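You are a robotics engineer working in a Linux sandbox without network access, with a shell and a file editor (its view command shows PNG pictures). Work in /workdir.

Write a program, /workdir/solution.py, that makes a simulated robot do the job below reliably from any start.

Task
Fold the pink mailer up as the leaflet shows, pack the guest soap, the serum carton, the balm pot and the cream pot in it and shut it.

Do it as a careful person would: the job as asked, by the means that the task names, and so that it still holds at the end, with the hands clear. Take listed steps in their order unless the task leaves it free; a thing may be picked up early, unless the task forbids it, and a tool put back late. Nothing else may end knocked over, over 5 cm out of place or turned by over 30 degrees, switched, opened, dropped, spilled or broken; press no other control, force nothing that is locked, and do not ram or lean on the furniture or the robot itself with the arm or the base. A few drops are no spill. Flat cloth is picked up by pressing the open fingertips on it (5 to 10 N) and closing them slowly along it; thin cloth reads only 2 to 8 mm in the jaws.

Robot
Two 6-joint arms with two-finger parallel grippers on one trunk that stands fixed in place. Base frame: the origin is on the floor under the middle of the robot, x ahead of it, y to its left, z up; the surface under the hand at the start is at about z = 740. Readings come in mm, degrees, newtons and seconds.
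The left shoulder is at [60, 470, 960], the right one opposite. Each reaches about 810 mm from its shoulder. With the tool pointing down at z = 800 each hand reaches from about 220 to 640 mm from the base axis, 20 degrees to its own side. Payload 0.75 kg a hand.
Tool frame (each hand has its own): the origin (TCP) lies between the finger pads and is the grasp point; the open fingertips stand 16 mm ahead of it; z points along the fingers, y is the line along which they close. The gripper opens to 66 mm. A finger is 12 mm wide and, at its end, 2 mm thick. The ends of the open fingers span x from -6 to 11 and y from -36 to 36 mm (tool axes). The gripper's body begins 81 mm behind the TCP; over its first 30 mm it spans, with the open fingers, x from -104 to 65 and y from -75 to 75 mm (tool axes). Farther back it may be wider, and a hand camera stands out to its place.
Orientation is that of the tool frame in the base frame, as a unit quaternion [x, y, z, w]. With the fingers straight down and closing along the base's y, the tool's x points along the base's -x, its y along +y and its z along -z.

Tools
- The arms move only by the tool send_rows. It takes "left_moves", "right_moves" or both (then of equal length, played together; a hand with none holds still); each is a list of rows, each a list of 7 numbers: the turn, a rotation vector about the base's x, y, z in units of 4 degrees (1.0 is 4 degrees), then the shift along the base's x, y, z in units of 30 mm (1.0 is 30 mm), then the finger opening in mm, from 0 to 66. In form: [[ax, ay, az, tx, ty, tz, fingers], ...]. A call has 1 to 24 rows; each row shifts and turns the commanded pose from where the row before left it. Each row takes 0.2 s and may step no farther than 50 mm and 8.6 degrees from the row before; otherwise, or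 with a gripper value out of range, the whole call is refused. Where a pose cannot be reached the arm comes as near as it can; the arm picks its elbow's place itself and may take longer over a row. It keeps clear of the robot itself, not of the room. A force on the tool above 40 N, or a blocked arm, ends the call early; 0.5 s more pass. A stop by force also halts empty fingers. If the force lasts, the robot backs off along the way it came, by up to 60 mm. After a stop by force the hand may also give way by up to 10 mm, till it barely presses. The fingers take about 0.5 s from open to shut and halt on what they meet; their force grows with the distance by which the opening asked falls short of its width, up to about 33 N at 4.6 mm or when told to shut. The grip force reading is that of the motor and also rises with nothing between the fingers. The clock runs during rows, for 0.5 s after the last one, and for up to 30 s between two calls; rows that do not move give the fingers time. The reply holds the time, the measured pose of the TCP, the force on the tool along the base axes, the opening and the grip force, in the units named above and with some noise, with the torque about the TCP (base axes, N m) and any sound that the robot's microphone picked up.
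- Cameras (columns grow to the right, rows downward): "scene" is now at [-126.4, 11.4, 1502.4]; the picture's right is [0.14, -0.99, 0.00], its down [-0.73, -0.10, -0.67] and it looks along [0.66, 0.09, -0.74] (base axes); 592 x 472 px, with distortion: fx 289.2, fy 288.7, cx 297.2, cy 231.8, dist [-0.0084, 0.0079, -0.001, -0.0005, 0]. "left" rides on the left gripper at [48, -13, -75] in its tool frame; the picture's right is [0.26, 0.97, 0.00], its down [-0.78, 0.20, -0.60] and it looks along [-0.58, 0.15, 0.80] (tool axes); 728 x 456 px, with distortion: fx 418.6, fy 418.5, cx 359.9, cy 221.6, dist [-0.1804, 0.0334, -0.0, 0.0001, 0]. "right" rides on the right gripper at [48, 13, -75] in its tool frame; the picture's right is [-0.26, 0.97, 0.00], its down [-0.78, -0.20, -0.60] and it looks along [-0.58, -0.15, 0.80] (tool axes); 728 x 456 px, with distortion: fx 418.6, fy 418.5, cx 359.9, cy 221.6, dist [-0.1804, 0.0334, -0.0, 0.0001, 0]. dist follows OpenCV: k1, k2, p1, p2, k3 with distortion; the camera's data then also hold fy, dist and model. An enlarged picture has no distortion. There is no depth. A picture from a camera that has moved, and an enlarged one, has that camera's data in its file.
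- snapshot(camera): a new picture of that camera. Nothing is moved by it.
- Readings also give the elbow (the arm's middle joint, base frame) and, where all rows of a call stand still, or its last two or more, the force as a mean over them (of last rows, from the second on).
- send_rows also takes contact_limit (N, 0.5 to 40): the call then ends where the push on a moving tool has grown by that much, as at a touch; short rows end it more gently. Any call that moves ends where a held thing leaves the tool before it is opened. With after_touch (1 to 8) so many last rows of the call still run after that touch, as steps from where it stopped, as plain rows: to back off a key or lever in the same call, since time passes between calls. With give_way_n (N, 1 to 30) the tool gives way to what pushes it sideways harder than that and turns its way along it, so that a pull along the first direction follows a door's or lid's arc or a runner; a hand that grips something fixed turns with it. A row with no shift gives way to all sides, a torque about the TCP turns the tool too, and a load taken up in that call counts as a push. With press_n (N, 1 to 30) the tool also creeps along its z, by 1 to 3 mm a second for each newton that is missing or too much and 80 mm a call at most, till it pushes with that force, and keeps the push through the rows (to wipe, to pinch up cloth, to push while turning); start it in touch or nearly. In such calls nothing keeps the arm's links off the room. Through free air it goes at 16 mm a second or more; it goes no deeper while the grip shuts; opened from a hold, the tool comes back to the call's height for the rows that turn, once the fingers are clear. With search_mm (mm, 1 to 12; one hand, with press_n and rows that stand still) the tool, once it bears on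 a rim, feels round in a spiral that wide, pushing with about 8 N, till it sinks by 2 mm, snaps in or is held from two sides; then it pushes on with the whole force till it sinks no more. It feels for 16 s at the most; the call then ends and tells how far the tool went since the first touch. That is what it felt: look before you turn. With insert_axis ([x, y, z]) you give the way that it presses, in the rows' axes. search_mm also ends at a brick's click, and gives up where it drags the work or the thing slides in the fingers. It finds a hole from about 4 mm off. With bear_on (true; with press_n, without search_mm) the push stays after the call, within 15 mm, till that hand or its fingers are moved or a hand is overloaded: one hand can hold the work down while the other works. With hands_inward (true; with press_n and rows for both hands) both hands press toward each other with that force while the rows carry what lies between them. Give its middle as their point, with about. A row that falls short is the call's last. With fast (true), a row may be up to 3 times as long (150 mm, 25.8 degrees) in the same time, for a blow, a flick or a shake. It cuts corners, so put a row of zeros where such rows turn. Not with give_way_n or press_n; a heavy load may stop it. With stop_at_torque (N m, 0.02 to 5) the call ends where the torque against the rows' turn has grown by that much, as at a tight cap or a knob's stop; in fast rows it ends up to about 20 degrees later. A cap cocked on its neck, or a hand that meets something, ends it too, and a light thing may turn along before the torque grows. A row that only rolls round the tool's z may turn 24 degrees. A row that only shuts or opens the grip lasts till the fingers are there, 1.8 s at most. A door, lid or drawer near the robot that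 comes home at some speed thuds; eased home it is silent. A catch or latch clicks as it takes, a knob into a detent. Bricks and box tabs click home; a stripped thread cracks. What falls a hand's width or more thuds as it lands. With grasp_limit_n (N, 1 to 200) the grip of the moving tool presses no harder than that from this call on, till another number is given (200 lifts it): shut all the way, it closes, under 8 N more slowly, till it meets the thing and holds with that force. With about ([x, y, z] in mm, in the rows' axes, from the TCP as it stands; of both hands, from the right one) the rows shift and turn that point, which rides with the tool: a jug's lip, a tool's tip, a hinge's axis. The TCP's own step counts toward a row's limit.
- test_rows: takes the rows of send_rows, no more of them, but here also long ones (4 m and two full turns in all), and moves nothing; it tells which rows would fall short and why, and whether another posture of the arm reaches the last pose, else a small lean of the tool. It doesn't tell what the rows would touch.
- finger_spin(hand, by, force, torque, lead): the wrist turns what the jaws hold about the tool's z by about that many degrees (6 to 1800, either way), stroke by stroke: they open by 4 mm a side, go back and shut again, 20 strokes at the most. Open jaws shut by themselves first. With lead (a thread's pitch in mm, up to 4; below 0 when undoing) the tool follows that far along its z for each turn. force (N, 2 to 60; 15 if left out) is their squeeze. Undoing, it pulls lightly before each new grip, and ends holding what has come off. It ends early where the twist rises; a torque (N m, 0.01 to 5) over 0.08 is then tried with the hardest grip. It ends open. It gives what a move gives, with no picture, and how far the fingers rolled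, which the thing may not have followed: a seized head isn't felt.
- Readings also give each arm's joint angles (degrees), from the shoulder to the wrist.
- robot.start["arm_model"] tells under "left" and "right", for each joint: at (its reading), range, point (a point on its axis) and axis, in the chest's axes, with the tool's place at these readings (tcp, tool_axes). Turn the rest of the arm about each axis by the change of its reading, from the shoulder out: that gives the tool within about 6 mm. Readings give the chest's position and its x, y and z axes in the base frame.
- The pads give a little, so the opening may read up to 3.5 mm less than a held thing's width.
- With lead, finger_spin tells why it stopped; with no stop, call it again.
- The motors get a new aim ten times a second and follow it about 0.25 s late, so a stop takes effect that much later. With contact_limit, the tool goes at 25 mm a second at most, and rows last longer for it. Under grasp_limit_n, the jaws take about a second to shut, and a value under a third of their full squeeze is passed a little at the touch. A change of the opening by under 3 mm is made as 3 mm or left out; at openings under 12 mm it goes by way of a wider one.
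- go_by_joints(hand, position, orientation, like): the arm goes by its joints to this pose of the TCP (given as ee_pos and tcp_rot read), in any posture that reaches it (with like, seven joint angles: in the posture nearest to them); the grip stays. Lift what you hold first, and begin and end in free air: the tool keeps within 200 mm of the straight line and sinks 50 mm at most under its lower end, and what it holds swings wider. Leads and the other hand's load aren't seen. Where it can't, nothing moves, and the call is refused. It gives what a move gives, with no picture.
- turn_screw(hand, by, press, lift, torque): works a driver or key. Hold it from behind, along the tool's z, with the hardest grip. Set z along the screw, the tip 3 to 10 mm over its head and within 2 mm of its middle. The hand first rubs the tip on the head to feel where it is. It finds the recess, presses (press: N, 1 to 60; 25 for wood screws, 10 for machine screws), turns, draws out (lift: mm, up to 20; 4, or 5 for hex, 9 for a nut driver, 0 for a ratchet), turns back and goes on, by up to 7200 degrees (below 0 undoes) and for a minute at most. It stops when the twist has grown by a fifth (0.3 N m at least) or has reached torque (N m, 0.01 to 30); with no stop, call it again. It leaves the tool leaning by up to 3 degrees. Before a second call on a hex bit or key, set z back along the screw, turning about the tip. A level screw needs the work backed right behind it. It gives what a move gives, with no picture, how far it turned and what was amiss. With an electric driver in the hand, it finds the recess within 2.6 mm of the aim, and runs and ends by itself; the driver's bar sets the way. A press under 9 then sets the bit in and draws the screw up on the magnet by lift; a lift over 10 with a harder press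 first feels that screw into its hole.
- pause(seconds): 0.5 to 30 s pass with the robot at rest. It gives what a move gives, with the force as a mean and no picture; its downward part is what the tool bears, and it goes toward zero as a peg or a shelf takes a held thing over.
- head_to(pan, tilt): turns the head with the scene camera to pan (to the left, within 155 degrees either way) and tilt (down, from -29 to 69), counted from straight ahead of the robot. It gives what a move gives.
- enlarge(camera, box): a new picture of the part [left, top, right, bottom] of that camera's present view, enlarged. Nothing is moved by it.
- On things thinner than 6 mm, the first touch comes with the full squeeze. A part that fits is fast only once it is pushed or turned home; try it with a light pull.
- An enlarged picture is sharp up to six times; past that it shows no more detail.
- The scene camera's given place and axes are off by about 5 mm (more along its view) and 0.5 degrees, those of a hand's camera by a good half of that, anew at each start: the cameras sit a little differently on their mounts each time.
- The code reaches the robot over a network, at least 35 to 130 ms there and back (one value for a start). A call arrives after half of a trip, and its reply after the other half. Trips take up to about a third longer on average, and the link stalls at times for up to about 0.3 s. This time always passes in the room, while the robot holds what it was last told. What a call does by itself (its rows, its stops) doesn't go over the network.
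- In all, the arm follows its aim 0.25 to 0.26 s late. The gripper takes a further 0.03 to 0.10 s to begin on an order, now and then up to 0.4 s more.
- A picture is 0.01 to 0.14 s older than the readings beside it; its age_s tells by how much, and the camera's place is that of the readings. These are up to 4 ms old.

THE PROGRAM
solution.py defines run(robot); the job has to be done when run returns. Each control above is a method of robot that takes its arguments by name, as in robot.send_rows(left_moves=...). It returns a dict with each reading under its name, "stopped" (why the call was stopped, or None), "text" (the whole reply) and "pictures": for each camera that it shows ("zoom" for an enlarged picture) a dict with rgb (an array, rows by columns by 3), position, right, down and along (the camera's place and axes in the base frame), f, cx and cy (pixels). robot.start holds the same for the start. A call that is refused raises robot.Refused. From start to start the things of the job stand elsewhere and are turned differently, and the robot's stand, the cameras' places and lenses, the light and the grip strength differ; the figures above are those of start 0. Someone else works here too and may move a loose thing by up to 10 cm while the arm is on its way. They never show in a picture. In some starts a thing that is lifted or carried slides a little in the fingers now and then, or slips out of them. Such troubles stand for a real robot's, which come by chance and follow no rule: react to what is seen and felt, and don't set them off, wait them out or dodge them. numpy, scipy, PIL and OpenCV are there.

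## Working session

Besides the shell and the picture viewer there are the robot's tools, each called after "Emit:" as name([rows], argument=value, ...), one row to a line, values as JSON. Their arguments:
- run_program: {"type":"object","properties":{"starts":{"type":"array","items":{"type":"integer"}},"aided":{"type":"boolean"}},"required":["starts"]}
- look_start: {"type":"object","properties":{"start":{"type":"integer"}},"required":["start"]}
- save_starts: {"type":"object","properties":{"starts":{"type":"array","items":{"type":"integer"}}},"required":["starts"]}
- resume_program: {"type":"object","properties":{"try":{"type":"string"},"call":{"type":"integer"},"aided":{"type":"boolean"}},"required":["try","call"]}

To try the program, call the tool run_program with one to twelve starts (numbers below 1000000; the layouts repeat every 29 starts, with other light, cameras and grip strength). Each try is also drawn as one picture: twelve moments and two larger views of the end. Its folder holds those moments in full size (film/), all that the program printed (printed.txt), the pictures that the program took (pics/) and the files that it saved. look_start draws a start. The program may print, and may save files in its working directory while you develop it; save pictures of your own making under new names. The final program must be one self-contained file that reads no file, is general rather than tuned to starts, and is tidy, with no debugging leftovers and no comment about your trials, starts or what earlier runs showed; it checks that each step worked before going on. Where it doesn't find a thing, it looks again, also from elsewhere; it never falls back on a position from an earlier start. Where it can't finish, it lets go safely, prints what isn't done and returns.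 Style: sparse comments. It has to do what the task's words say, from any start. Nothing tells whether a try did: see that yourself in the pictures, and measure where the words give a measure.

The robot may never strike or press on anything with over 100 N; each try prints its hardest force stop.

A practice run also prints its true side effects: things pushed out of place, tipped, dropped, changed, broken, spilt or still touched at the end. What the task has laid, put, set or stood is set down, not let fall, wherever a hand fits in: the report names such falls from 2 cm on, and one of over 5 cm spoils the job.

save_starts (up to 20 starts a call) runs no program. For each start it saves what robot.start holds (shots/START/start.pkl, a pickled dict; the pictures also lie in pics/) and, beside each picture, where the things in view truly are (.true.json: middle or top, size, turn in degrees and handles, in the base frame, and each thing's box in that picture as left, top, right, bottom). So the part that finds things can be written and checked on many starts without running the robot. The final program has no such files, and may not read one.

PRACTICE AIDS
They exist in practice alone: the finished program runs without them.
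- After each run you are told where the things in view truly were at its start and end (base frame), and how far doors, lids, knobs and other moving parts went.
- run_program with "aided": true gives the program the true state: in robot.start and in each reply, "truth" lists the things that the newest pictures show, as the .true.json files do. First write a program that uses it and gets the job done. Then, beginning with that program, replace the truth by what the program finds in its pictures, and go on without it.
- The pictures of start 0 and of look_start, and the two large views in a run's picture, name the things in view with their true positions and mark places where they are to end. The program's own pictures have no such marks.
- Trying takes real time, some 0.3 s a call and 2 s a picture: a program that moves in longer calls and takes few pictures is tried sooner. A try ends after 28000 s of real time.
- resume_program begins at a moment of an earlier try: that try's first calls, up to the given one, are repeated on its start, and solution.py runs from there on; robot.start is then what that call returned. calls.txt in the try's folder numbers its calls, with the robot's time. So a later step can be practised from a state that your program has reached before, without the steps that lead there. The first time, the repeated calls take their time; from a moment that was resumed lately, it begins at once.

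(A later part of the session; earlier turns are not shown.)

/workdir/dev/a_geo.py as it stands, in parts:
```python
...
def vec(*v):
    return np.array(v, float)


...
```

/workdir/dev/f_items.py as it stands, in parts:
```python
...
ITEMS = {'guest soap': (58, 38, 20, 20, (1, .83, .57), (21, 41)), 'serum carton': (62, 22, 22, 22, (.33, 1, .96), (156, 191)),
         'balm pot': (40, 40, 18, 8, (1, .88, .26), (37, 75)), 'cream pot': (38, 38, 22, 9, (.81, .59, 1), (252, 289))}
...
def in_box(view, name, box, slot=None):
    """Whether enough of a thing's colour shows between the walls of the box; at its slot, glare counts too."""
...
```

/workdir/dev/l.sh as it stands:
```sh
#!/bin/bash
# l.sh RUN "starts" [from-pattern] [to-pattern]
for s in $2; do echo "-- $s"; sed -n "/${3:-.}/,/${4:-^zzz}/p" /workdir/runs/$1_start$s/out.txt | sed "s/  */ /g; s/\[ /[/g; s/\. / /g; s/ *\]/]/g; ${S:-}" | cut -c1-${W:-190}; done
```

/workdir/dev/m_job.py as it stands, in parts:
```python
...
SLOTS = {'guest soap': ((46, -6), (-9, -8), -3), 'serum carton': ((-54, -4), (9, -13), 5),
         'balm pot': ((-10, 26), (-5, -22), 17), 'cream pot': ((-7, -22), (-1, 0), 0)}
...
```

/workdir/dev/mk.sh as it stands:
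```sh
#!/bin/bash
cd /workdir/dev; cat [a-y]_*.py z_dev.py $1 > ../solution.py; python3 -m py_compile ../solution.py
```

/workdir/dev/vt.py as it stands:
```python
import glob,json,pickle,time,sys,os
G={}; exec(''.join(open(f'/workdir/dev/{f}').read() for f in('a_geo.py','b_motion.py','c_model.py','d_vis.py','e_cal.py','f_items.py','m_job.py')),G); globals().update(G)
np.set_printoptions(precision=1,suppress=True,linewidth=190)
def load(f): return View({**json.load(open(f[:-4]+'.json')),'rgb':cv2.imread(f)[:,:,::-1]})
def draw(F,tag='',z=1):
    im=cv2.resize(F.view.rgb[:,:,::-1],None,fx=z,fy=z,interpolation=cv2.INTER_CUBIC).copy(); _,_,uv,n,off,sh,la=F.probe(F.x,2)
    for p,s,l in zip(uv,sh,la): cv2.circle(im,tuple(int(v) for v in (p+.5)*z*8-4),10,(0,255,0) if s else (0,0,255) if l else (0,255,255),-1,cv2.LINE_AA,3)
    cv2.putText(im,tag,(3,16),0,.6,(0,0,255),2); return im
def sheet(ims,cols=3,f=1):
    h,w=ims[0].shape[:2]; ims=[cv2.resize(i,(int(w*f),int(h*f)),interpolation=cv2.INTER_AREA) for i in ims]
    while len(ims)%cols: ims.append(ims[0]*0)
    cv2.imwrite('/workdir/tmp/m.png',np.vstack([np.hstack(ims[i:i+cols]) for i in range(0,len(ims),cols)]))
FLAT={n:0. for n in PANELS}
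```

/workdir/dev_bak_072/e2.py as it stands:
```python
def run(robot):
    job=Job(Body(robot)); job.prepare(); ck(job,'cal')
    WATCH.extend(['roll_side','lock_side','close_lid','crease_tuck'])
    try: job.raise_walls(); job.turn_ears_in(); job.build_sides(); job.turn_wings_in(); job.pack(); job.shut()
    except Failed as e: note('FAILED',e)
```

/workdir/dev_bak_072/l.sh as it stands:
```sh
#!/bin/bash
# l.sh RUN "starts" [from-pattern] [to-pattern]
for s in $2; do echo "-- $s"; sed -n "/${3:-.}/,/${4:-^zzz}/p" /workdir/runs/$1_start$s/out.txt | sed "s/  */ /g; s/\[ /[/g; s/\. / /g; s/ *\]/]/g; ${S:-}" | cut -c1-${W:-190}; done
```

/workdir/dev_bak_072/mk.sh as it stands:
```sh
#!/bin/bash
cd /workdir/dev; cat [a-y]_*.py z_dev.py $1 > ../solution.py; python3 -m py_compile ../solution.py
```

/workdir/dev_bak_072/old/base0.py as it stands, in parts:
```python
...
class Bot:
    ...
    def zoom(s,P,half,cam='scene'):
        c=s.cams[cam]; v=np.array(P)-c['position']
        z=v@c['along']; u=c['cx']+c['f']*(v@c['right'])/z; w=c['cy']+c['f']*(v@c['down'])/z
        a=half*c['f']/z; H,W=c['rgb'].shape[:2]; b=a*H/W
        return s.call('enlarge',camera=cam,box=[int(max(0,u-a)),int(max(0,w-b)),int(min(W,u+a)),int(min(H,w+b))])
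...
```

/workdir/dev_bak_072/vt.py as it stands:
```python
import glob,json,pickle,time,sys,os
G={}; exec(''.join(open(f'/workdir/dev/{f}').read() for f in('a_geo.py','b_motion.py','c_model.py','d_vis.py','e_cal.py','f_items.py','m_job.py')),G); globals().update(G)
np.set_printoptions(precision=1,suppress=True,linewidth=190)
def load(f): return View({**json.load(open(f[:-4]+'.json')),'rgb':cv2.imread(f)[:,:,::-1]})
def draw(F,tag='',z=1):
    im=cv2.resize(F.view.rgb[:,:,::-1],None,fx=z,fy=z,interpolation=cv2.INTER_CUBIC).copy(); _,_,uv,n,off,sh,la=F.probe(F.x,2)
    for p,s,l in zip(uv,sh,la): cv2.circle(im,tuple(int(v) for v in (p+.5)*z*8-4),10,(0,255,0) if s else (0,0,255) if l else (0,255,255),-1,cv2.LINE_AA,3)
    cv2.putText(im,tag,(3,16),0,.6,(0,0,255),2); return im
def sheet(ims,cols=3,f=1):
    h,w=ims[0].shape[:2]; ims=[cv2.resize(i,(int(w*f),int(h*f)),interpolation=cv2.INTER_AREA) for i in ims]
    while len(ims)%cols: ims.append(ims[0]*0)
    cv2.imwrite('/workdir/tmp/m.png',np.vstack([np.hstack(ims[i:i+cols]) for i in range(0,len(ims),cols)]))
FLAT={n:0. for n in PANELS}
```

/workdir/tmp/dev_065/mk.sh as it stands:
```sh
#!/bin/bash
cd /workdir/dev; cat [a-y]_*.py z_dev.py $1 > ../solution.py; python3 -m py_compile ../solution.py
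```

```bash
cd /workdir/dev; ./mk.sh e2.py; export OMP_NUM_THREADS=1; python3 - <<'E'
from vt import *
run='/workdir/runs/082_start13'; d=pickle.load(open(run+'/v/520.pkl','rb')); v=load(sorted(glob.glob(run+'/pics/*zoom.png'))[-1]); v.R,v.t=d['R'],d['t']; v.cast=vec(.926,.95,1.124)
print([(bool(in_box(v,n,d['found'][0])),bool(in_box(v,n,d['found'][0],SLOTS[n][0]))) for n in ITEMS])
E
rm -rf /workdir/dev_bak_082; cp -r /workdir/dev /workdir/dev_bak_082
```

```text
[(True, True), (True, True), (True, True), (False, False)]
```

Emit:
run_program(starts=[1014,1039,1019,1002,1009,1023,1034,1036,1066,1040,1071], aided=true)

```text
start 1014: the program ran to its end; ended at 1052 s after 590 calls; force stops 0; side effects: none; picture: runs/087_start1014/film.png
truly, at the start (base frame, mm): pink mailer middle [437.0, -247.0, 741.0], turned -103.0 degrees; guest soap middle [567.0, 224.0, 758.0], turned 166.0 degrees; pink mailer inside top [441.0, -248.0, 743.0], turned -103.0 degrees; serum carton middle [455.0, 157.0, 759.0], turned 157.0 degrees; balm pot middle [478.0, 250.0, 757.0], turned 172.0 degrees; cream pot middle [541.0, 132.0, 759.0], turned 150.0 degrees; pink mailer left front ear middle [382.0, -116.0, 741.0], turned to -0.0 degrees (shut 90.0, open 0.0); pink mailer front wall middle [354.0, -228.0, 741.0], turned to 0.0 degrees (shut 90.0, open 0.0); pink mailer left outer wall middle [465.0, -128.0, 741.0], turned to -0.0 degrees (shut 90.0, open 0.0); pink mailer left wall top middle [473.0, -97.0, 741.0], turned to 0.0 degrees (shut 90.0, open 0.0); pink mailer left inner wall middle [480.0, -66.0, 741.0], turned to 0.0 degrees (shut 90.0, open 0.0); sample board middle [510.0, 192.0, 744.0], turned 162.0 degrees; pink mailer left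 back ear middle [546.0, -155.0, 741.0], turned to 0.0 degrees (shut 90.0, open 0.0); pink mailer right front ear middle [329.0, -340.0, 741.0], turned to -0.0 degrees (shut 90.0, open 0.0); pink mailer back wall middle [521.0, -267.0, 741.0], turned to -0.0 degrees (shut 90.0, open 0.0); pink mailer right outer wall middle [409.0, -367.0, 741.0], turned to -0.0 degrees (shut 90.0, open 0.0)
truly, at the end (base frame, mm): pink mailer middle [344.0, -22.0, 741.0], turned -98.0 degrees; cream pot middle [321.0, -16.0, 754.0], turned 103.0 degrees; pink mailer right wall top middle [331.0, -112.0, 800.0], turned to 86.9 degrees (shut 90.0, open 0.0); orange cloth middle [494.0, -724.0, 765.0], its own corners [[580.0, -698.0, 745.0], [562.0, -768.0, 745.0], [528.0, -765.0, 750.0], [433.0, -640.0, 745.0]], 26% lying open; sample board middle [510.0, 192.0, 744.0], turned 162.0 degrees; pink mailer right outer wall middle [331.0, -115.0, 771.0], turned to 89.5 degrees (shut 90.0, open 0.0); pink mailer right inner wall middle [332.0, -108.0, 771.0], turned to 92.4 degrees (shut 90.0, open 0.0)
truly, parts that move: pink mailer left front ear turns from 90 (shut) to 0 (open) degrees: -0 at the start, -70.7 to 167.2 on the way, 89.5 at the end; pink mailer front wall turns from 90 (shut) to 0 (open) degrees: 0 at the start, 0 to 158.9 on the way, 89.3 at the end; pink mailer left outer wall turns from 90 (shut) to 0 (open) degrees: -0 at the start, -0.1 to 90.5 on the way, 89.5 at the end; pink mailer left wall top turns from 90 (shut) to 0 (open) degrees: 0 at the start, 0 to 98.9 on the way, 88.3 at the end; pink mailer left inner wall turns from 90 (shut) to 0 (open) degrees: 0 at the start, 0 to 111.1 on the way, 91 at the end; pink mailer left back ear turns from 90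 (shut) to 0 (open) degrees: 0 at the start, -50.2 to 172 on the way, 89.5 at the end; pink mailer right front ear turns from 90 (shut) to 0 (open) degrees: -0 at the start, -70.7 to 154.1 on the way, 89.5 at the end; pink mailer back wall turns from 90 (shut) to 0 (open) degrees: -0 at the start, -0 to 155.7 on the way, 91 at the end

start 1039: the program ran to its end; ended at 963 s after 511 calls; force stops 0; side effects: none; picture: runs/087_start1039/film.png
truly, at the start (base frame, mm): pink mailer middle [257.0, -28.0, 741.0], turned -62.0 degrees; guest soap middle [352.0, 307.0, 758.0], turned 2.0 degrees; pink mailer inside top [261.0, -26.0, 743.0], turned -62.0 degrees; serum carton middle [441.0, 403.0, 759.0], turned -7.0 degrees; balm pot middle [445.0, 307.0, 757.0], turned 8.0 degrees; cream pot middle [351.0, 403.0, 759.0], turned -14.0 degrees; pink mailer back wall middle [333.0, 13.0, 741.0], turned to -0.0 degrees (shut 90.0, open 0.0); pink mailer left back ear middle [277.0, 113.0, 741.0], turned to 0.0 degrees (shut 90.0, open 0.0); pink mailer left outer wall middle [199.0, 80.0, 741.0], turned to -0.0 degrees (shut 90.0, open 0.0); pink mailer left lid wing middle [358.0, 144.0, 741.0], turned to 0.0 degrees (shut 90.0, open 0.0); pink mailer lid middle [406.0, 53.0, 741.0], turned to -0.0 degrees (shut 90.0, open 0.0); pink mailer front wall middle [183.0, -69.0, 741.0], turned to 0.0 degrees (shut 90.0, open 0.0); pink mailer right back ear middle [386.0, -89.0, 741.0], turned to 0.0 degrees (shut 90.0, open 0.0); pink mailer right outer wall middle [316.0, -136.0, 741.0], turned to -0.0 degrees (shut 90.0, open 0.0); pink mailer right lid wing middle [456.0, -38.0, 741.0], turned to 0.0 degrees (shut 90.0, open 0.0); sample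 board middle [398.0, 354.0, 744.0], turned -2.0 degrees
truly, at the end (base frame, mm): pink mailer middle [357.0, -10.0, 741.0], turned -100.0 degrees; cream pot middle [336.0, 1.0, 754.0], turned -62.0 degrees; orange cloth middle [288.0, -477.0, 765.0], its own corners [[373.0, -449.0, 745.0], [357.0, -520.0, 745.0], [323.0, -518.0, 750.0], [226.0, -395.0, 745.0]], 26% lying open; cloth tray middle [303.0, -478.0, 752.0], turned -89.0 degrees; sample board middle [398.0, 354.0, 744.0], turned -2.0 degrees; mailer leaflet middle [600.0, 375.0, 873.0], turned -90.0 degrees; pink mailer right wall top middle [341.0, -98.0, 800.0], turned to 88.2 degrees (shut 90.0, open 0.0)
truly, parts that move: pink mailer back wall turns from 90 (shut) to 0 (open) degrees: -0 at the start, -0 to 157.1 on the way, 91 at the end; pink mailer left back ear turns from 90 (shut) to 0 (open) degrees: 0 at the start, -55.9 to 172 on the way, 89.5 at the end; pink mailer left outer wall turns from 90 (shut) to 0 (open) degrees: -0 at the start, -0.1 to 90.4 on the way, 89.5 at the end; pink mailer left lid wing turns from 90 (shut) to 0 (open) degrees: 0 at the start, 0 to 172 on the way, 94.6 at the end; pink mailer lid turns from 90 (shut) to 0 (open) degrees: -0 at the start, -5.1 to 91.5 on the way, 91.5 at the end; pink mailer front wall turns from 90 (shut) to 0 (open) degrees: 0 at the start, 0 to 158.7 on the way, 89.3 at the end; pink mailer right back ear turns from 90 (shut) to 0 (open) degrees: 0 at the start, -29.6 to 160.5 on the way, 89.5 at the end; pink mailer right outer wall turns from 90 (shut) to 0 (open) degrees: -0 at the start, -0 to 90.4 on the way, 89.5 at the end

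start 1019: the program ran to its end; ended at 789 s after 436 calls; force stops 5, the hardest at 45 N; side effects: none; picture: runs/087_start1019/film.png
truly, at the start (base frame, mm): pink mailer middle [333.0, -46.0, 741.0], turned -89.0 degrees; guest soap middle [359.0, 366.0, 758.0], turned 179.0 degrees; pink mailer inside top [337.0, -46.0, 743.0], turned -89.0 degrees; serum carton middle [263.0, 277.0, 759.0], turned 170.0 degrees; balm pot middle [266.0, 373.0, 757.0], turned -175.0 degrees; cream pot middle [353.0, 270.0, 759.0], turned 163.0 degrees; pink mailer left front ear middle [248.0, 68.0, 741.0], turned to -0.0 degrees (shut 90.0, open 0.0); pink mailer left outer wall middle [332.0, 77.0, 741.0], turned to -0.0 degrees (shut 90.0, open 0.0); pink mailer front wall middle [248.0, -47.0, 741.0], turned to 0.0 degrees (shut 90.0, open 0.0); pink mailer left wall top middle [331.0, 109.0, 741.0], turned to 0.0 degrees (shut 90.0, open 0.0); pink mailer left inner wall middle [331.0, 141.0, 741.0], turned to 0.0 degrees (shut 90.0, open 0.0); pink mailer left back ear middle [416.0, 70.0, 741.0], turned to 0.0 degrees (shut 90.0, open 0.0); pink mailer back wall middle [419.0, -45.0, 741.0], turned to -0.0 degrees (shut 90.0, open 0.0); pink mailer right front ear middle [251.0, -161.0, 741.0], turned to -0.0 degrees (shut 90.0, open 0.0); pink mailer right outer wall middle [335.0, -168.0, 741.0], turned to -0.0 degrees (shut 90.0, open 0.0); pink mailer left lid wing middle [502.0, 60.0, 741.0], turned to 0.0 degrees (shut 90.0, open 0.0)
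truly, at the end (base frame, mm): pink mailer middle [357.0, -104.0, 741.0], turned -92.0 degrees; guest soap middle [359.0, 366.0, 758.0], turned 179.0 degrees; pink mailer inside top [361.0, -104.0, 743.0], turned -92.0 degrees; serum carton middle [263.0, 277.0, 759.0], turned 170.0 degrees; balm pot middle [266.0, 373.0, 757.0], turned -175.0 degrees; cream pot middle [353.0, 270.0, 759.0], turned 163.0 degrees; orange cloth middle [294.0, -473.0, 765.0], its own corners [[380.0, -448.0, 745.0], [362.0, -518.0, 745.0], [328.0, -515.0, 750.0], [233.0, -390.0, 745.0]], 26% lying open; cloth tray middle [310.0, -475.0, 752.0], turned -90.0 degrees; pink mailer right lid wing middle [417.0, -209.0, 855.0], turned to 1.2 degrees (shut 90.0, open 0.0); mailer leaflet middle [562.0, 364.0, 873.0], turned -96.0 degrees; sample board middle [310.0, 322.0, 744.0], turned 175.0 degrees; pink mailer right inner wall middle [352.0, -291.0, 742.0], turned to -0.0 degrees (shut 90.0, open 0.0); pink mailer right wall top middle [353.0, -259.0, 742.0], turned to 0.3 degrees (shut 90.0, open 0.0); pink mailer tuck flap middle [423.0, -106.0, 934.0], turned to 1.1 degrees (shut 90.0, open 0.0); pink mailer right front ear middle [322.0, -197.0, 770.0], turned to 82.2 degrees (shut 90.0, open 0.0); pink mailer right back ear middle [388.0, -199.0, 771.0], turned to 80.9 degrees (shut 90.0, open 0.0)
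truly, parts that move: pink mailer left front ear turns from 90 (shut) to 0 (open) degrees: -0 at the start, -71.6 to 172 on the way, 90.6 at the end; pink mailer left outer wall turns from 90 (shut) to 0 (open) degrees: -0 at the start, -0.1 to 90.5 on the way, 44 at the end; pink mailer front wall turns from 90 (shut) to 0 (open) degrees: 0 at the start, 0 to 159.1 on the way, 87.7 at the end; pink mailer left wall top turns from 90 (shut) to 0 (open) degrees: 0 at the start, -0.7 to 61.1 on the way, 31.4 at the end; pink mailer left inner wall turns from 90 (shut) to 0 (open) degrees: 0 at the start, 0 to 138.5 on the way, 77.6 at the end; pink mailer left back ear turns from 90 (shut) to 0 (open) degrees: 0 at the start, -57.5 to 171.3 on the way, 87.9 at the end; pink mailer back wall turns from 90 (shut) to 0 (open) degrees: -0 at the start, -0 to 157.7 on the way, 86.7 at the end; pink mailer right front ear turns from 90 (shut) to 0 (open) degrees: -0 at the start, -71.6 to 157.4 on the way, 82.2 at the end
Gave up: stopped in row 5 (left hand): the force on the tool passed its limit at 45 N (the readings are from after the stop); the commanded pose is now the measured one. Not done: rolling and locking the side walls, turning the wings in, packing, shutting the lid.

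start 1002: the program ran to its end; ended at 972 s after 526 calls; force stops 0; side effects: none; picture: runs/087_start1002/film.png
truly, at the start (base frame, mm): pink mailer middle [277.0, -99.0, 741.0], turned -107.0 degrees; guest soap middle [333.0, 280.0, 758.0], turned 15.0 degrees; pink mailer inside top [281.0, -100.0, 743.0], turned -107.0 degrees; serum carton middle [400.0, 393.0, 759.0], turned 6.0 degrees; balm pot middle [424.0, 300.0, 757.0], turned 21.0 degrees; cream pot middle [312.0, 374.0, 759.0], turned -1.0 degrees; sample board middle [368.0, 336.0, 744.0], turned 11.0 degrees; mailer leaflet middle [600.0, 325.0, 873.0], turned -90.0 degrees; pink mailer left outer wall middle [312.0, 18.0, 741.0], turned to -0.0 degrees (shut 90.0, open 0.0); pink mailer left wall top middle [322.0, 49.0, 741.0], turned to 0.0 degrees (shut 90.0, open 0.0); pink mailer left front ear middle [230.0, 35.0, 741.0], turned to -0.0 degrees (shut 90.0, open 0.0); pink mailer left inner wall middle [331.0, 80.0, 741.0], turned to 0.0 degrees (shut 90.0, open 0.0); pink mailer left back ear middle [391.0, -13.0, 741.0], turned to 0.0 degrees (shut 90.0, open 0.0); pink mailer front wall middle [195.0, -74.0, 741.0], turned to 0.0 degrees (shut 90.0, open 0.0); pink mailer back wall middle [359.0, -124.0, 741.0], turned to -0.0 degrees (shut 90.0, open 0.0); pink mailer left lid wing middle [470.0, -49.0, 741.0], turned to 0.0 degrees (shut 90.0, open 0.0)
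truly, at the end (base frame, mm): pink mailer middle [353.0, -13.0, 741.0], turned -97.0 degrees; cream pot middle [332.0, -4.0, 754.0], turned 137.0 degrees; orange cloth middle [294.0, -523.0, 765.0], its own corners [[380.0, -498.0, 745.0], [362.0, -568.0, 745.0], [328.0, -565.0, 750.0], [233.0, -440.0, 745.0]], 26% lying open; cloth tray middle [310.0, -525.0, 752.0], turned -90.0 degrees; sample board middle [368.0, 336.0, 744.0], turned 11.0 degrees; mailer leaflet middle [600.0, 325.0, 873.0], turned -90.0 degrees; pink mailer right wall top middle [341.0, -102.0, 800.0], turned to 87.2 degrees (shut 90.0, open 0.0); pink mailer right outer wall middle [341.0, -105.0, 771.0], turned to 89.5 degrees (shut 90.0, open 0.0)
truly, parts that move: pink mailer left outer wall turns from 90 (shut) to 0 (open) degrees: -0 at the start, -0.1 to 90.5 on the way, 89.5 at the end; pink mailer left wall top turns from 90 (shut) to 0 (open) degrees: 0 at the start, 0 to 98.8 on the way, 88.3 at the end; pink mailer left front ear turns from 90 (shut) to 0 (open) degrees: -0 at the start, -71.2 to 172 on the way, 89.5 at the end; pink mailer left inner wall turns from 90 (shut) to 0 (open) degrees: 0 at the start, 0 to 110.9 on the way, 91 at the end; pink mailer left back ear turns from 90 (shut) to 0 (open) degrees: 0 at the start, -51.7 to 169.7 on the way, 89.5 at the end; pink mailer front wall turns from 90 (shut) to 0 (open) degrees: 0 at the start, 0 to 158.9 on the way, 89.3 at the end; pink mailer back wall turns from 90 (shut) to 0 (open) degrees: -0 at the start, -0 to 155.9 on the way, 90.9 at the end; pink mailer left lid wing turns from 90 (shut) to 0 (open) degrees: 0 at the start, 0 to 172 on the way, 94.4 at the end

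start 1009: the program ran to its end; ended at 989 s after 524 calls; force stops 0; side effects: none; picture: runs/087_start1009/film.png
truly, at the start (base frame, mm): pink mailer middle [351.0, -99.0, 741.0], turned -110.0 degrees; guest soap middle [292.0, 348.0, 758.0], turned -12.0 degrees; pink mailer inside top [354.0, -100.0, 743.0], turned -110.0 degrees; serum carton middle [402.0, 419.0, 759.0], turned -21.0 degrees; balm pot middle [382.0, 324.0, 757.0], turned -6.0 degrees; cream pot middle [315.0, 441.0, 759.0], turned -28.0 degrees; pink mailer left front ear middle [311.0, 38.0, 741.0], turned to -0.0 degrees (shut 90.0, open 0.0); pink mailer front wall middle [271.0, -69.0, 741.0], turned to 0.0 degrees (shut 90.0, open 0.0); pink mailer left outer wall middle [393.0, 16.0, 741.0], turned to -0.0 degrees (shut 90.0, open 0.0); sample board middle [348.0, 382.0, 744.0], turned -16.0 degrees; pink mailer left wall top middle [404.0, 47.0, 741.0], turned to 0.0 degrees (shut 90.0, open 0.0); pink mailer left inner wall middle [415.0, 77.0, 741.0], turned to 0.0 degrees (shut 90.0, open 0.0); pink mailer left back ear middle [469.0, -20.0, 741.0], turned to 0.0 degrees (shut 90.0, open 0.0); pink mailer right front ear middle [232.0, -177.0, 741.0], turned to -0.0 degrees (shut 90.0, open 0.0); pink mailer back wall middle [431.0, -128.0, 741.0], turned to -0.0 degrees (shut 90.0, open 0.0); pink mailer right outer wall middle [308.0, -213.0, 741.0], turned to -0.0 degrees (shut 90.0, open 0.0)
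truly, at the end (base frame, mm): pink mailer middle [350.0, -13.0, 741.0], turned -99.0 degrees; cream pot middle [330.0, -5.0, 754.0], turned 112.0 degrees; orange cloth middle [344.0, -523.0, 765.0], its own corners [[430.0, -498.0, 745.0], [412.0, -568.0, 745.0], [378.0, -565.0, 750.0], [283.0, -440.0, 745.0]], 26% lying open; sample board middle [348.0, 382.0, 744.0], turned -16.0 degrees; cloth tray middle [360.0, -525.0, 752.0], turned -90.0 degrees; mailer leaflet middle [649.0, 299.0, 873.0], turned -86.0 degrees; pink mailer right wall top middle [336.0, -102.0, 800.0], turned to 88.1 degrees (shut 90.0, open 0.0)
truly, parts that move: pink mailer left front ear turns from 90 (shut) to 0 (open) degrees: -0 at the start, -73 to 172 on the way, 89.5 at the end; pink mailer front wall turns from 90 (shut) to 0 (open) degrees: 0 at the start, 0 to 159.5 on the way, 89.4 at the end; pink mailer left outer wall turns from 90 (shut) to 0 (open) degrees: -0 at the start, -0.1 to 90.4 on the way, 89.5 at the end; pink mailer left wall top turns from 90 (shut) to 0 (open) degrees: 0 at the start, 0 to 97.8 on the way, 88.6 at the end; pink mailer left inner wall turns from 90 (shut) to 0 (open) degrees: 0 at the start, 0 to 110.5 on the way, 90.7 at the end; pink mailer left back ear turns from 90 (shut) to 0 (open) degrees: 0 at the start, -55.6 to 172 on the way, 89.5 at the end; pink mailer right front ear turns from 90 (shut) to 0 (open) degrees: -0 at the start, -73 to 160.8 on the way, 89.5 at the end; pink mailer back wall turns from 90 (shut) to 0 (open) degrees: -0 at the start, -0 to 157.2 on the way, 90.9 at the end

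start 1023: the program ran to its end; ended at 1054 s after 568 calls; force stops 0; side effects: none; picture: runs/087_start1023/film.png
truly, at the start (base frame, mm): pink mailer middle [256.0, -89.0, 741.0], turned -73.0 degrees; guest soap middle [362.0, 342.0, 758.0], turned 150.0 degrees; pink mailer inside top [260.0, -88.0, 743.0], turned -73.0 degrees; serum carton middle [235.0, 309.0, 759.0], turned 141.0 degrees; balm pot middle [283.0, 392.0, 757.0], turned 156.0 degrees; cream pot middle [311.0, 261.0, 759.0], turned 134.0 degrees; pink mailer left back ear middle [303.0, 46.0, 741.0], turned to 0.0 degrees (shut 90.0, open 0.0); pink mailer left outer wall middle [220.0, 28.0, 741.0], turned to -0.0 degrees (shut 90.0, open 0.0); pink mailer left wall top middle [211.0, 59.0, 741.0], turned to 0.0 degrees (shut 90.0, open 0.0); pink mailer left inner wall middle [201.0, 89.0, 741.0], turned to 0.0 degrees (shut 90.0, open 0.0); pink mailer left lid wing middle [389.0, 60.0, 741.0], turned to 0.0 degrees (shut 90.0, open 0.0); pink mailer back wall middle [338.0, -64.0, 741.0], turned to -0.0 degrees (shut 90.0, open 0.0); pink mailer lid middle [418.0, -39.0, 741.0], turned to -0.0 degrees (shut 90.0, open 0.0); pink mailer front wall middle [175.0, -114.0, 741.0], turned to 0.0 degrees (shut 90.0, open 0.0); pink mailer tuck flap middle [495.0, -15.0, 741.0], turned to -0.0 degrees (shut 90.0, open 0.0); pink mailer right back ear middle [371.0, -174.0, 741.0], turned to 0.0 degrees (shut 90.0, open 0.0)
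truly, at the end (base frame, mm): pink mailer middle [350.0, -8.0, 741.0], turned -98.0 degrees; guest soap middle [339.0, -54.0, 753.0], turned 177.0 degrees; cream pot middle [327.0, 3.0, 754.0], turned 26.0 degrees; orange cloth middle [294.0, -523.0, 765.0], its own corners [[380.0, -498.0, 745.0], [362.0, -568.0, 745.0], [328.0, -565.0, 750.0], [233.0, -440.0, 745.0]], 26% lying open; cloth tray middle [310.0, -525.0, 752.0], turned -90.0 degrees; sample board middle [298.0, 327.0, 744.0], turned 146.0 degrees; mailer leaflet middle [596.0, 303.0, 873.0], turned -89.0 degrees; pink mailer right wall top middle [338.0, -98.0, 800.0], turned to 84.9 degrees (shut 90.0, open 0.0); pink mailer right outer wall middle [337.0, -101.0, 771.0], turned to 89.5 degrees (shut 90.0, open 0.0)
truly, parts that move: pink mailer left back ear turns from 90 (shut) to 0 (open) degrees: 0 at the start, -52.3 to 172 on the way, 89.5 at the end; pink mailer left outer wall turns from 90 (shut) to 0 (open) degrees: -0 at the start, -0.1 to 90.5 on the way, 89.5 at the end; pink mailer left wall top turns from 90 (shut) to 0 (open) degrees: 0 at the start, 0 to 98.6 on the way, 87.9 at the end; pink mailer left inner wall turns from 90 (shut) to 0 (open) degrees: 0 at the start, 0 to 111.1 on the way, 91.4 at the end; pink mailer left lid wing turns from 90 (shut) to 0 (open) degrees: 0 at the start, 0 to 172 on the way, 94.6 at the end; pink mailer back wall turns from 90 (shut) to 0 (open) degrees: -0 at the start, -0 to 156.1 on the way, 91 at the end; pink mailer lid turns from 90 (shut) to 0 (open) degrees: -0 at the start, -5 to 91.5 on the way, 91.5 at the end; pink mailer front wall turns from 90 (shut) to 0 (open) degrees: 0 at the start, 0 to 158.9 on the way, 89.3 at the end

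start 1034: the program ran to its end; ended at 927 s after 502 calls; force stops 0; side effects: none; picture: runs/087_start1034/film.png
truly, at the start (base frame, mm): pink mailer middle [359.0, -59.0, 741.0], turned -83.0 degrees; guest soap middle [423.0, 424.0, 758.0], turned -164.0 degrees; pink mailer inside top [363.0, -58.0, 743.0], turned -83.0 degrees; serum carton middle [358.0, 311.0, 759.0], turned -173.0 degrees; balm pot middle [333.0, 403.0, 757.0], turned -158.0 degrees; cream pot middle [446.0, 331.0, 759.0], turned 180.0 degrees; pink mailer left front ear middle [261.0, 45.0, 741.0], turned to -0.0 degrees (shut 90.0, open 0.0); pink mailer front wall middle [274.0, -69.0, 741.0], turned to 0.0 degrees (shut 90.0, open 0.0); pink mailer left outer wall middle [344.0, 63.0, 741.0], turned to -0.0 degrees (shut 90.0, open 0.0); pink mailer left wall top middle [340.0, 95.0, 741.0], turned to 0.0 degrees (shut 90.0, open 0.0); pink mailer left inner wall middle [337.0, 127.0, 741.0], turned to 0.0 degrees (shut 90.0, open 0.0); sample board middle [389.0, 368.0, 744.0], turned -168.0 degrees; pink mailer left back ear middle [429.0, 65.0, 741.0], turned to 0.0 degrees (shut 90.0, open 0.0); pink mailer back wall middle [444.0, -49.0, 741.0], turned to -0.0 degrees (shut 90.0, open 0.0); pink mailer right front ear middle [289.0, -183.0, 741.0], turned to -0.0 degrees (shut 90.0, open 0.0); pink mailer right outer wall middle [373.0, -180.0, 741.0], turned to -0.0 degrees (shut 90.0, open 0.0)
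truly, at the end (base frame, mm): pink mailer middle [348.0, -12.0, 741.0], turned -98.0 degrees; cream pot middle [330.0, -4.0, 754.0], turned 139.0 degrees; orange cloth middle [394.0, -524.0, 765.0], its own corners [[480.0, -498.0, 745.0], [462.0, -568.0, 745.0], [428.0, -565.0, 750.0], [333.0, -440.0, 745.0]], 26% lying open; cloth tray middle [410.0, -525.0, 752.0], turned -90.0 degrees; sample board middle [389.0, 368.0, 744.0], turned -168.0 degrees; pink mailer right wall top middle [336.0, -102.0, 800.0], turned to 85.8 degrees (shut 90.0, open 0.0)
truly, parts that move: pink mailer left front ear turns from 90 (shut) to 0 (open) degrees: -0 at the start, -70.1 to 172 on the way, 89.5 at the end; pink mailer front wall turns from 90 (shut) to 0 (open) degrees: 0 at the start, 0 to 158.7 on the way, 89.3 at the end; pink mailer left outer wall turns from 90 (shut) to 0 (open) degrees: -0 at the start, -0.1 to 90.5 on the way, 89.5 at the end; pink mailer left wall top turns from 90 (shut) to 0 (open) degrees: 0 at the start, 0 to 99.1 on the way, 88.4 at the end; pink mailer left inner wall turns from 90 (shut) to 0 (open) degrees: 0 at the start, 0 to 110.9 on the way, 90.9 at the end; pink mailer left back ear turns from 90 (shut) to 0 (open) degrees: 0 at the start, -54.5 to 172 on the way, 89.5 at the end; pink mailer back wall turns from 90 (shut) to 0 (open) degrees: -0 at the start, -0 to 156.7 on the way, 91 at the end; pink mailer right front ear turns from 90 (shut) to 0 (open) degrees: -0 at the start, -70.1 to 156 on the way, 89.5 at the end

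start 1036: the program ran to its end; ended at 989 s after 522 calls; force stops 0; side effects: none; picture: runs/087_start1036/film.png
truly, at the start (base frame, mm): pink mailer middle [387.0, -92.0, 741.0], turned -109.0 degrees; guest soap middle [514.0, 326.0, 758.0], turned 162.0 degrees; pink mailer inside top [391.0, -93.0, 743.0], turned -109.0 degrees; serum carton middle [396.0, 267.0, 759.0], turned 153.0 degrees; balm pot middle [426.0, 359.0, 757.0], turned 168.0 degrees; cream pot middle [481.0, 236.0, 759.0], turned 146.0 degrees; sample board middle [454.0, 298.0, 744.0], turned 158.0 degrees; pink mailer front wall middle [306.0, -65.0, 741.0], turned to 0.0 degrees (shut 90.0, open 0.0); pink mailer left front ear middle [344.0, 44.0, 741.0], turned to -0.0 degrees (shut 90.0, open 0.0); pink mailer left outer wall middle [426.0, 24.0, 741.0], turned to -0.0 degrees (shut 90.0, open 0.0); pink mailer left wall top middle [436.0, 55.0, 741.0], turned to 0.0 degrees (shut 90.0, open 0.0); pink mailer right front ear middle [271.0, -174.0, 741.0], turned to -0.0 degrees (shut 90.0, open 0.0); pink mailer left inner wall middle [446.0, 85.0, 741.0], turned to 0.0 degrees (shut 90.0, open 0.0); mailer leaflet middle [699.0, 309.0, 873.0], turned -91.0 degrees; pink mailer right outer wall middle [348.0, -208.0, 741.0], turned to -0.0 degrees (shut 90.0, open 0.0); pink mailer left back ear middle [503.0, -10.0, 741.0], turned to 0.0 degrees (shut 90.0, open 0.0)
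truly, at the end (base frame, mm): pink mailer middle [347.0, -12.0, 741.0], turned -99.0 degrees; guest soap middle [332.0, -59.0, 753.0], turned 168.0 degrees; cream pot middle [328.0, -5.0, 754.0], turned 107.0 degrees; orange cloth middle [394.0, -524.0, 765.0], its own corners [[480.0, -498.0, 745.0], [462.0, -568.0, 745.0], [428.0, -565.0, 750.0], [333.0, -440.0, 745.0]], 26% lying open; cloth tray middle [410.0, -525.0, 752.0], turned -90.0 degrees; sample board middle [454.0, 298.0, 744.0], turned 158.0 degrees; pink mailer right wall top middle [333.0, -101.0, 800.0], turned to 87.5 degrees (shut 90.0, open 0.0)
truly, parts that move: pink mailer front wall turns from 90 (shut) to 0 (open) degrees: 0 at the start, 0 to 158.8 on the way, 89.3 at the end; pink mailer left front ear turns from 90 (shut) to 0 (open) degrees: -0 at the start, -70.5 to 172 on the way, 89.5 at the end; pink mailer left outer wall turns from 90 (shut) to 0 (open) degrees: -0 at the start, -0.1 to 90.4 on the way, 89.5 at the end; pink mailer left wall top turns from 90 (shut) to 0 (open) degrees: 0 at the start, 0 to 98.3 on the way, 88.2 at the end; pink mailer right front ear turns from 90 (shut) to 0 (open) degrees: -0 at the start, -70.5 to 158.5 on the way, 89.5 at the end; pink mailer left inner wall turns from 90 (shut) to 0 (open) degrees: 0 at the start, 0 to 110.2 on the way, 91.1 at the end; pink mailer right outer wall turns from 90 (shut) to 0 (open) degrees: -0 at the start, -0 to 90.4 on the way, 89.5 at the end; pink mailer left back ear turns from 90 (shut) to 0 (open) degrees: 0 at the start, -59 to 172 on the way, 89.5 at the end

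start 1066: the program ran to its end; ended at 983 s after 540 calls; force stops 0; side effects: none; picture: runs/087_start1066/film.png
truly, at the start (base frame, mm): pink mailer middle [312.0, -99.0, 741.0], turned -75.0 degrees; guest soap middle [336.0, 355.0, 758.0], turned -95.0 degrees; pink mailer inside top [316.0, -98.0, 743.0], turned -75.0 degrees; serum carton middle [420.0, 254.0, 759.0], turned -104.0 degrees; balm pot middle [324.0, 263.0, 757.0], turned -89.0 degrees; cream pot middle [432.0, 343.0, 759.0], turned -111.0 degrees; pink mailer left outer wall middle [281.0, 20.0, 741.0], turned to -0.0 degrees (shut 90.0, open 0.0); pink mailer left wall top middle [273.0, 51.0, 741.0], turned to 0.0 degrees (shut 90.0, open 0.0); pink mailer left inner wall middle [265.0, 82.0, 741.0], turned to 0.0 degrees (shut 90.0, open 0.0); pink mailer left back ear middle [365.0, 34.0, 741.0], turned to 0.0 degrees (shut 90.0, open 0.0); pink mailer left front ear middle [202.0, -9.0, 741.0], turned to -0.0 degrees (shut 90.0, open 0.0); pink mailer back wall middle [395.0, -77.0, 741.0], turned to -0.0 degrees (shut 90.0, open 0.0); pink mailer front wall middle [229.0, -120.0, 741.0], turned to 0.0 degrees (shut 90.0, open 0.0); sample board middle [377.0, 303.0, 744.0], turned -99.0 degrees; pink mailer left lid wing middle [451.0, 44.0, 741.0], turned to 0.0 degrees (shut 90.0, open 0.0); pink mailer lid middle [476.0, -56.0, 741.0], turned to -0.0 degrees (shut 90.0, open 0.0)
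truly, at the end (base frame, mm): pink mailer middle [347.0, -15.0, 741.0], turned -99.0 degrees; cream pot middle [328.0, -5.0, 754.0], turned -154.0 degrees; orange cloth middle [344.0, -523.0, 765.0], its own corners [[430.0, -498.0, 745.0], [412.0, -568.0, 745.0], [378.0, -565.0, 750.0], [283.0, -440.0, 745.0]], 26% lying open; cloth tray middle [360.0, -525.0, 752.0], turned -90.0 degrees; sample board middle [377.0, 303.0, 744.0], turned -99.0 degrees; mailer leaflet middle [625.0, 316.0, 873.0], turned -95.0 degrees; pink mailer right wall top middle [333.0, -104.0, 800.0], turned to 87.0 degrees (shut 90.0, open 0.0); pink mailer right outer wall middle [333.0, -107.0, 771.0], turned to 89.5 degrees (shut 90.0, open 0.0)
truly, parts that move: pink mailer left outer wall turns from 90 (shut) to 0 (open) degrees: -0 at the start, -0.1 to 90.5 on the way, 89.5 at the end; pink mailer left wall top turns from 90 (shut) to 0 (open) degrees: 0 at the start, 0 to 98.8 on the way, 86.7 at the end; pink mailer left inner wall turns from 90 (shut) to 0 (open) degrees: 0 at the start, 0 to 110.8 on the way, 92.6 at the end; pink mailer left back ear turns from 90 (shut) to 0 (open) degrees: 0 at the start, -48.2 to 170.8 on the way, 89.5 at the end; pink mailer left front ear turns from 90 (shut) to 0 (open) degrees: -0 at the start, -70.8 to 172 on the way, 89.5 at the end; pink mailer back wall turns from 90 (shut) to 0 (open) degrees: -0 at the start, -0 to 154.9 on the way, 91.1 at the end; pink mailer front wall turns from 90 (shut) to 0 (open) degrees: 0 at the start, 0 to 158.9 on the way, 89.3 at the end; pink mailer left lid wing turns from 90 (shut) to 0 (open) degrees: 0 at the start, 0 to 172 on the way, 94.4 at the end

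start 1040: the program ran to its end; ended at 920 s after 497 calls; force stops 0; side effects: none; picture: runs/087_start1040/film.png
truly, at the start (base frame, mm): pink mailer middle [368.0, -130.0, 741.0], turned -115.0 degrees; guest soap middle [389.0, 197.0, 758.0], turned 20.0 degrees; pink mailer inside top [371.0, -132.0, 743.0], turned -115.0 degrees; serum carton middle [446.0, 316.0, 759.0], turned 11.0 degrees; balm pot middle [478.0, 225.0, 757.0], turned 26.0 degrees; cream pot middle [360.0, 289.0, 759.0], turned 4.0 degrees; sample board middle [419.0, 256.0, 744.0], turned 16.0 degrees; pink mailer front wall middle [291.0, -94.0, 741.0], turned to 0.0 degrees (shut 90.0, open 0.0); pink mailer left front ear middle [340.0, 9.0, 741.0], turned to -0.0 degrees (shut 90.0, open 0.0); pink mailer left inner wall middle [447.0, 39.0, 741.0], turned to 0.0 degrees (shut 90.0, open 0.0); pink mailer left wall top middle [434.0, 10.0, 741.0], turned to 0.0 degrees (shut 90.0, open 0.0); pink mailer left outer wall middle [420.0, -20.0, 741.0], turned to -0.0 degrees (shut 90.0, open 0.0); mailer leaflet middle [688.0, 258.0, 873.0], turned -96.0 degrees; pink mailer right front ear middle [243.0, -198.0, 741.0], turned to -0.0 degrees (shut 90.0, open 0.0); pink mailer right outer wall middle [315.0, -241.0, 741.0], turned to -0.0 degrees (shut 90.0, open 0.0); pink mailer back wall middle [445.0, -167.0, 741.0], turned to -0.0 degrees (shut 90.0, open 0.0)
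truly, at the end (base frame, mm): pink mailer middle [344.0, -21.0, 741.0], turned -99.0 degrees; guest soap middle [332.0, -68.0, 753.0], turned -12.0 degrees; cream pot middle [323.0, -11.0, 754.0], turned -33.0 degrees; orange cloth middle [394.0, -574.0, 765.0], its own corners [[480.0, -548.0, 745.0], [462.0, -618.0, 745.0], [428.0, -615.0, 750.0], [333.0, -490.0, 745.0]], 26% lying open; cloth tray middle [410.0, -575.0, 752.0], turned -90.0 degrees; sample board middle [419.0, 256.0, 744.0], turned 16.0 degrees; pink mailer right wall top middle [330.0, -110.0, 800.0], turned to 85.8 degrees (shut 90.0, open 0.0); pink mailer right outer wall middle [330.0, -113.0, 771.0], turned to 89.5 degrees (shut 90.0, open 0.0)
truly, parts that move: pink mailer front wall turns from 90 (shut) to 0 (open) degrees: 0 at the start, 0 to 159.1 on the way, 89.3 at the end; pink mailer left front ear turns from 90 (shut) to 0 (open) degrees: -0 at the start, -71.3 to 172 on the way, 89.5 at the end; pink mailer left inner wall turns from 90 (shut) to 0 (open) degrees: 0 at the start, 0 to 110.8 on the way, 92.3 at the end; pink mailer left wall top turns from 90 (shut) to 0 (open) degrees: 0 at the start, 0 to 99 on the way, 87 at the end; pink mailer left outer wall turns from 90 (shut) to 0 (open) degrees: -0 at the start, -0.1 to 90.5 on the way, 89.5 at the end; pink mailer right front ear turns from 90 (shut) to 0 (open) degrees: -0 at the start, -71.3 to 157.2 on the way, 89.5 at the end; pink mailer right outer wall turns from 90 (shut) to 0 (open) degrees: -0 at the start, -0 to 90.5 on the way, 89.5 at the end; pink mailer back wall turns from 90 (shut) to 0 (open) degrees: -0 at the start, -0 to 156.8 on the way, 90.9 at the end

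start 1071: the program ran to its end; ended at 915 s after 493 calls; force stops 0; side effects: none; picture: runs/087_start1071/film.png
truly, at the start (base frame, mm): pink mailer middle [371.0, -96.0, 741.0], turned -111.0 degrees; guest soap middle [410.0, 388.0, 758.0], turned -102.0 degrees; pink mailer inside top [375.0, -97.0, 743.0], turned -111.0 degrees; serum carton middle [481.0, 278.0, 759.0], turned -111.0 degrees; balm pot middle [387.0, 298.0, 757.0], turned -96.0 degrees; cream pot middle [504.0, 365.0, 759.0], turned -118.0 degrees; sample board middle [445.0, 332.0, 744.0], turned -106.0 degrees; pink mailer front wall middle [292.0, -65.0, 741.0], turned to 0.0 degrees (shut 90.0, open 0.0); pink mailer left front ear middle [335.0, 42.0, 741.0], turned to -0.0 degrees (shut 90.0, open 0.0); pink mailer left outer wall middle [416.0, 18.0, 741.0], turned to -0.0 degrees (shut 90.0, open 0.0); pink mailer left wall top middle [428.0, 48.0, 741.0], turned to 0.0 degrees (shut 90.0, open 0.0); pink mailer back wall middle [451.0, -127.0, 741.0], turned to -0.0 degrees (shut 90.0, open 0.0); pink mailer left back ear middle [492.0, -19.0, 741.0], turned to 0.0 degrees (shut 90.0, open 0.0); pink mailer left inner wall middle [439.0, 78.0, 741.0], turned to 0.0 degrees (shut 90.0, open 0.0); mailer leaflet middle [691.0, 286.0, 873.0], turned -89.0 degrees; pink mailer right front ear middle [251.0, -172.0, 741.0], turned to -0.0 degrees (shut 90.0, open 0.0)
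truly, at the end (base frame, mm): pink mailer middle [348.0, -9.0, 741.0], turned -97.0 degrees; cream pot middle [325.0, -1.0, 754.0], turned -154.0 degrees; orange cloth middle [394.0, -524.0, 765.0], its own corners [[480.0, -498.0, 745.0], [462.0, -568.0, 745.0], [428.0, -565.0, 750.0], [333.0, -440.0, 745.0]], 26% lying open; cloth tray middle [410.0, -525.0, 752.0], turned -90.0 degrees; sample board middle [445.0, 332.0, 744.0], turned -106.0 degrees; pink mailer right wall top middle [337.0, -99.0, 800.0], turned to 85.4 degrees (shut 90.0, open 0.0)
truly, parts that move: pink mailer front wall turns from 90 (shut) to 0 (open) degrees: 0 at the start, 0 to 159.1 on the way, 89.3 at the end; pink mailer left front ear turns from 90 (shut) to 0 (open) degrees: -0 at the start, -71.6 to 172 on the way, 89.5 at the end; pink mailer left outer wall turns from 90 (shut) to 0 (open) degrees: -0 at the start, -0.1 to 90.5 on the way, 89.5 at the end; pink mailer left wall top turns from 90 (shut) to 0 (open) degrees: 0 at the start, 0 to 99 on the way, 88 at the end; pink mailer back wall turns from 90 (shut) to 0 (open) degrees: -0 at the start, -0 to 156.1 on the way, 91.1 at the end; pink mailer left back ear turns from 90 (shut) to 0 (open) degrees: 0 at the start, -52.4 to 172 on the way, 89.5 at the end; pink mailer left inner wall turns from 90 (shut) to 0 (open) degrees: 0 at the start, 0 to 110.9 on the way, 91.3 at the end; pink mailer right front ear turns from 90 (shut) to 0 (open) degrees: -0 at the start, -71.6 to 156.7 on the way, 89.5 at the end
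```

```bash
cd /workdir/dev; grep "^cal" ../runs/087_start1019/out.txt | sed 's/  */ /g'; W=190 S='s/; the commanded.*//; s/ fr=.*tuck=[^ ]*//' ./l.sh 087 1019 "== ears" | head -48
```

```text
cal [0.5 0.5 0.6 0.6 0.5 1.2 0.8 0.8 0.6 0.6 0.9 0.9 0.3 0.5] [ 0. -0. 0.5 -0.2 -2.9 -0.2 0.1 -1.2 0.5 0.4 -0.7 2.1 -0.1 0.3 0.2] [ 0.3 0. -0.2 -2. -0.7 -0.6 -0.1 1.2 -0.9 -2.7 0.4 1.5 -0.1 0.1 0.1]
-- 1019
== ears call 245 t 459.8
255 confirm [357 -136 -90] e[6 -2.4 -0.5] 272-3 r:m[-1 -1 0]F[-3 6 18]g0
 flick hooked l:m[1 -4 -1]F[-13 0 -1]g64 r:m[0 -2 0]F[9 2 14]g0
264 expect [356 -139 -90] e[6 -2.3 -0.6] 298-3 Louter=0 Linner=17/17 r:m[0 -3 0]F[-5 4 16]g0
 raise_side pass1 l:m[1 -5 -3]F[-6 -1 1]g50 r:m[0 -3 0]F[4 -3 18]g0
272 expect [356 -139 -90] e[6.2 -2.3 -0.5] 275-3 LfrE=91 LbkE=90 Louter=44 Linner=20/18 r:m[0 -3 0]F[0 -2 21]g0
== left_raised call 272 t 502.6
282 confirm [358 -138 -90] e[5.8 -2.3 -0.6] 283-3 r:m[0 1 -1]F[-1 2 8]g2
284 shift [357 -103 -91] e[6.3 -2.1 -0.5] 249-2 r:m[2 -1 -1]F[1 -1 10]g2
 roll_side rolled l:m[0 -2 2]F[-4 -2 1]g28 r:m[0 0 -2]F[2 -1 8]g2
 lock_side shut l:m[-2 -2 -3]F[3 2 0]g8 r:m[0 0 -2]F[-1 -2 11]g2
 lock_side rocked l:m[2 1 1]F[-6 -2 6]g11 r:m[1 1 -1]F[4 -3 14]g2
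 lock_side open l:m[7 -2 7]F[2 1 0]g34 r:m[1 0 -1]F[1 0 10]g2
 lock_side up r:m[1 0 -2]F[0 0 10]g2
 lock_side pressed l:m[-3 1 -1]F[0 3 22]g0 r:m[1 0 -2]F[-2 0 6]g2
300 expect [356 -102 -90] e[5.4 -2.4 -0.5] 267-20 fr=60/91 bk=86/86 LfrE=28 LbkE=-6 Louter=88 Ltop=142/31~6 Linner=92/78~7 r:m[1 0 -2]F[1 -1 10]g2
302 shift [358 -101 -90] e[5.4 -2.4 -0.4] 268-20 fr=60/91 Ltop=142/31 Linner=92/78 r:m[1 -1 -1]F[2 -1 11]g2
305 >> stopped in row 4 (left hand): the force on the tool passed its limit at 42 N (the readings are from after the stop)
STOPPED stopped in row 4 (left hand): the force on the tool passed its limit at 42 N (the readings are from after the stop)
319 carry_out [364 -107 -93] e[5.3 -2.6 -0.5] 326-27 LfrE=23 LbkE=3 Louter=90 Ltop=146~6 Linner=96~7 Lwing=0 RfrE=89/82 RbkE=82/81 Router=2 Rtop=-2/0~6 Rinner=1/-0~6 Rwing=1/1 
327 confirm [364 -105 -92] e[5.2 -2.6 -0.5] 259-12 fr=60/88 LfrE=23/91 RfrE=89/82 r:m[-1 0 1]F[-1 2 10]g2
329 shift [360 -104 -91] e[5.8 -2.4 -0.5] 274-14 fr=90/89 LfrE=22/91 RfrE=89/82 r:m[1 0 2]F[1 -1 10]g2
333 >> stopped in row 5 (left hand): the force on the tool passed its limit at 41 N (the readings are from after the stop)
STOPPED stopped in row 5 (left hand): the force on the tool passed its limit at 41 N (the readings are from after the stop)
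347 carry_out [363 -108 -93] e[5.6 -2.5 -0.5] 346-16 LfrE=24 LbkE=1 Louter=89 Ltop=145~6 Linner=94~7 Lwing=0 RfrE=83/82 RbkE=82/81 Router=0 Rtop=0/0~6 Rinner=0/-0~6 Rwing=1/1 
357 confirm [364 -107 -92] e[6 -2.5 -0.5] 267-17 LfrE=24/91 r:m[-1 0 0]F[-2 1 6]g2
359 shift [360 -104 -91] e[6.3 -2.5 -0.6] 268-17 LfrE=24/91 r:m[2 0 0]F[0 1 9]g2
363 >> stopped in row 6 (left hand): the force on the tool passed its limit at 41 N (the readings are from after the stop)
STOPPED stopped in row 6 (left hand): the force on the tool passed its limit at 41 N (the readings are from after the stop)
377 carry_out [364 -109 -93] e[5.9 -2.4 -0.6] 347-19 LfrE=24 LbkE=2 Louter=88 Ltop=146~6 Linner=94~7 Lwing=0 RfrE=83/82 RbkE=81/81 Router=0 Rtop=1/0~6 Rinner=-1/-0~6 Rwing=1/1 
387 confirm [362 -108 -93] e[6.1 -2.6 -0.5] 267-17 LfrE=23/91 r:m[-1 -2 1]F[3 0 10]g2
389 shift [360 -102 -91] e[6 -2.5 -0.5] 268-19 LfrE=23/91 r:m[0 -2 1]F[0 0 10]g2
393 >> stopped in row 4 (left hand): the force on the tool passed its limit at 42 N (the readings are from after the stop)
STOPPED stopped in row 4 (left hand): the force on the tool passed its limit at 42 N (the readings are from after the stop)
407 carry_out [363 -106 -92] e[5.8 -2.7 -0.5] 349-15 LfrE=23 LbkE=2 Louter=89 Ltop=147~6 Linner=94~8 Lwing=0 RfrE=83/82 RbkE=81/81 Router=-0 Rtop=2/0~6 Rinner=-2/-0~6 Rwing=1/1 
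417 confirm [363 -105 -92] e[6 -2.6 -0.4] 274-15 LfrE=23/91 r:m[2 0 -3]F[2 -1 9]g2
419 shift [360 -103 -91] e[6.3 -2.6 -0.5] 269-18 LfrE=23/91 r:m[4 -1 -3]F[1 -1 8]g2
423 >> stopped in row 5 (left hand): the force on the tool passed its limit at 45 N (the readings are from after the stop)
STOPPED stopped in row 5 (left hand): the force on the tool passed its limit at 45 N (the readings are from after the stop)
FAILED stopped in row 5 (left hand): the force on the tool passed its limit at 45 N (the readings are from after the stop)
```

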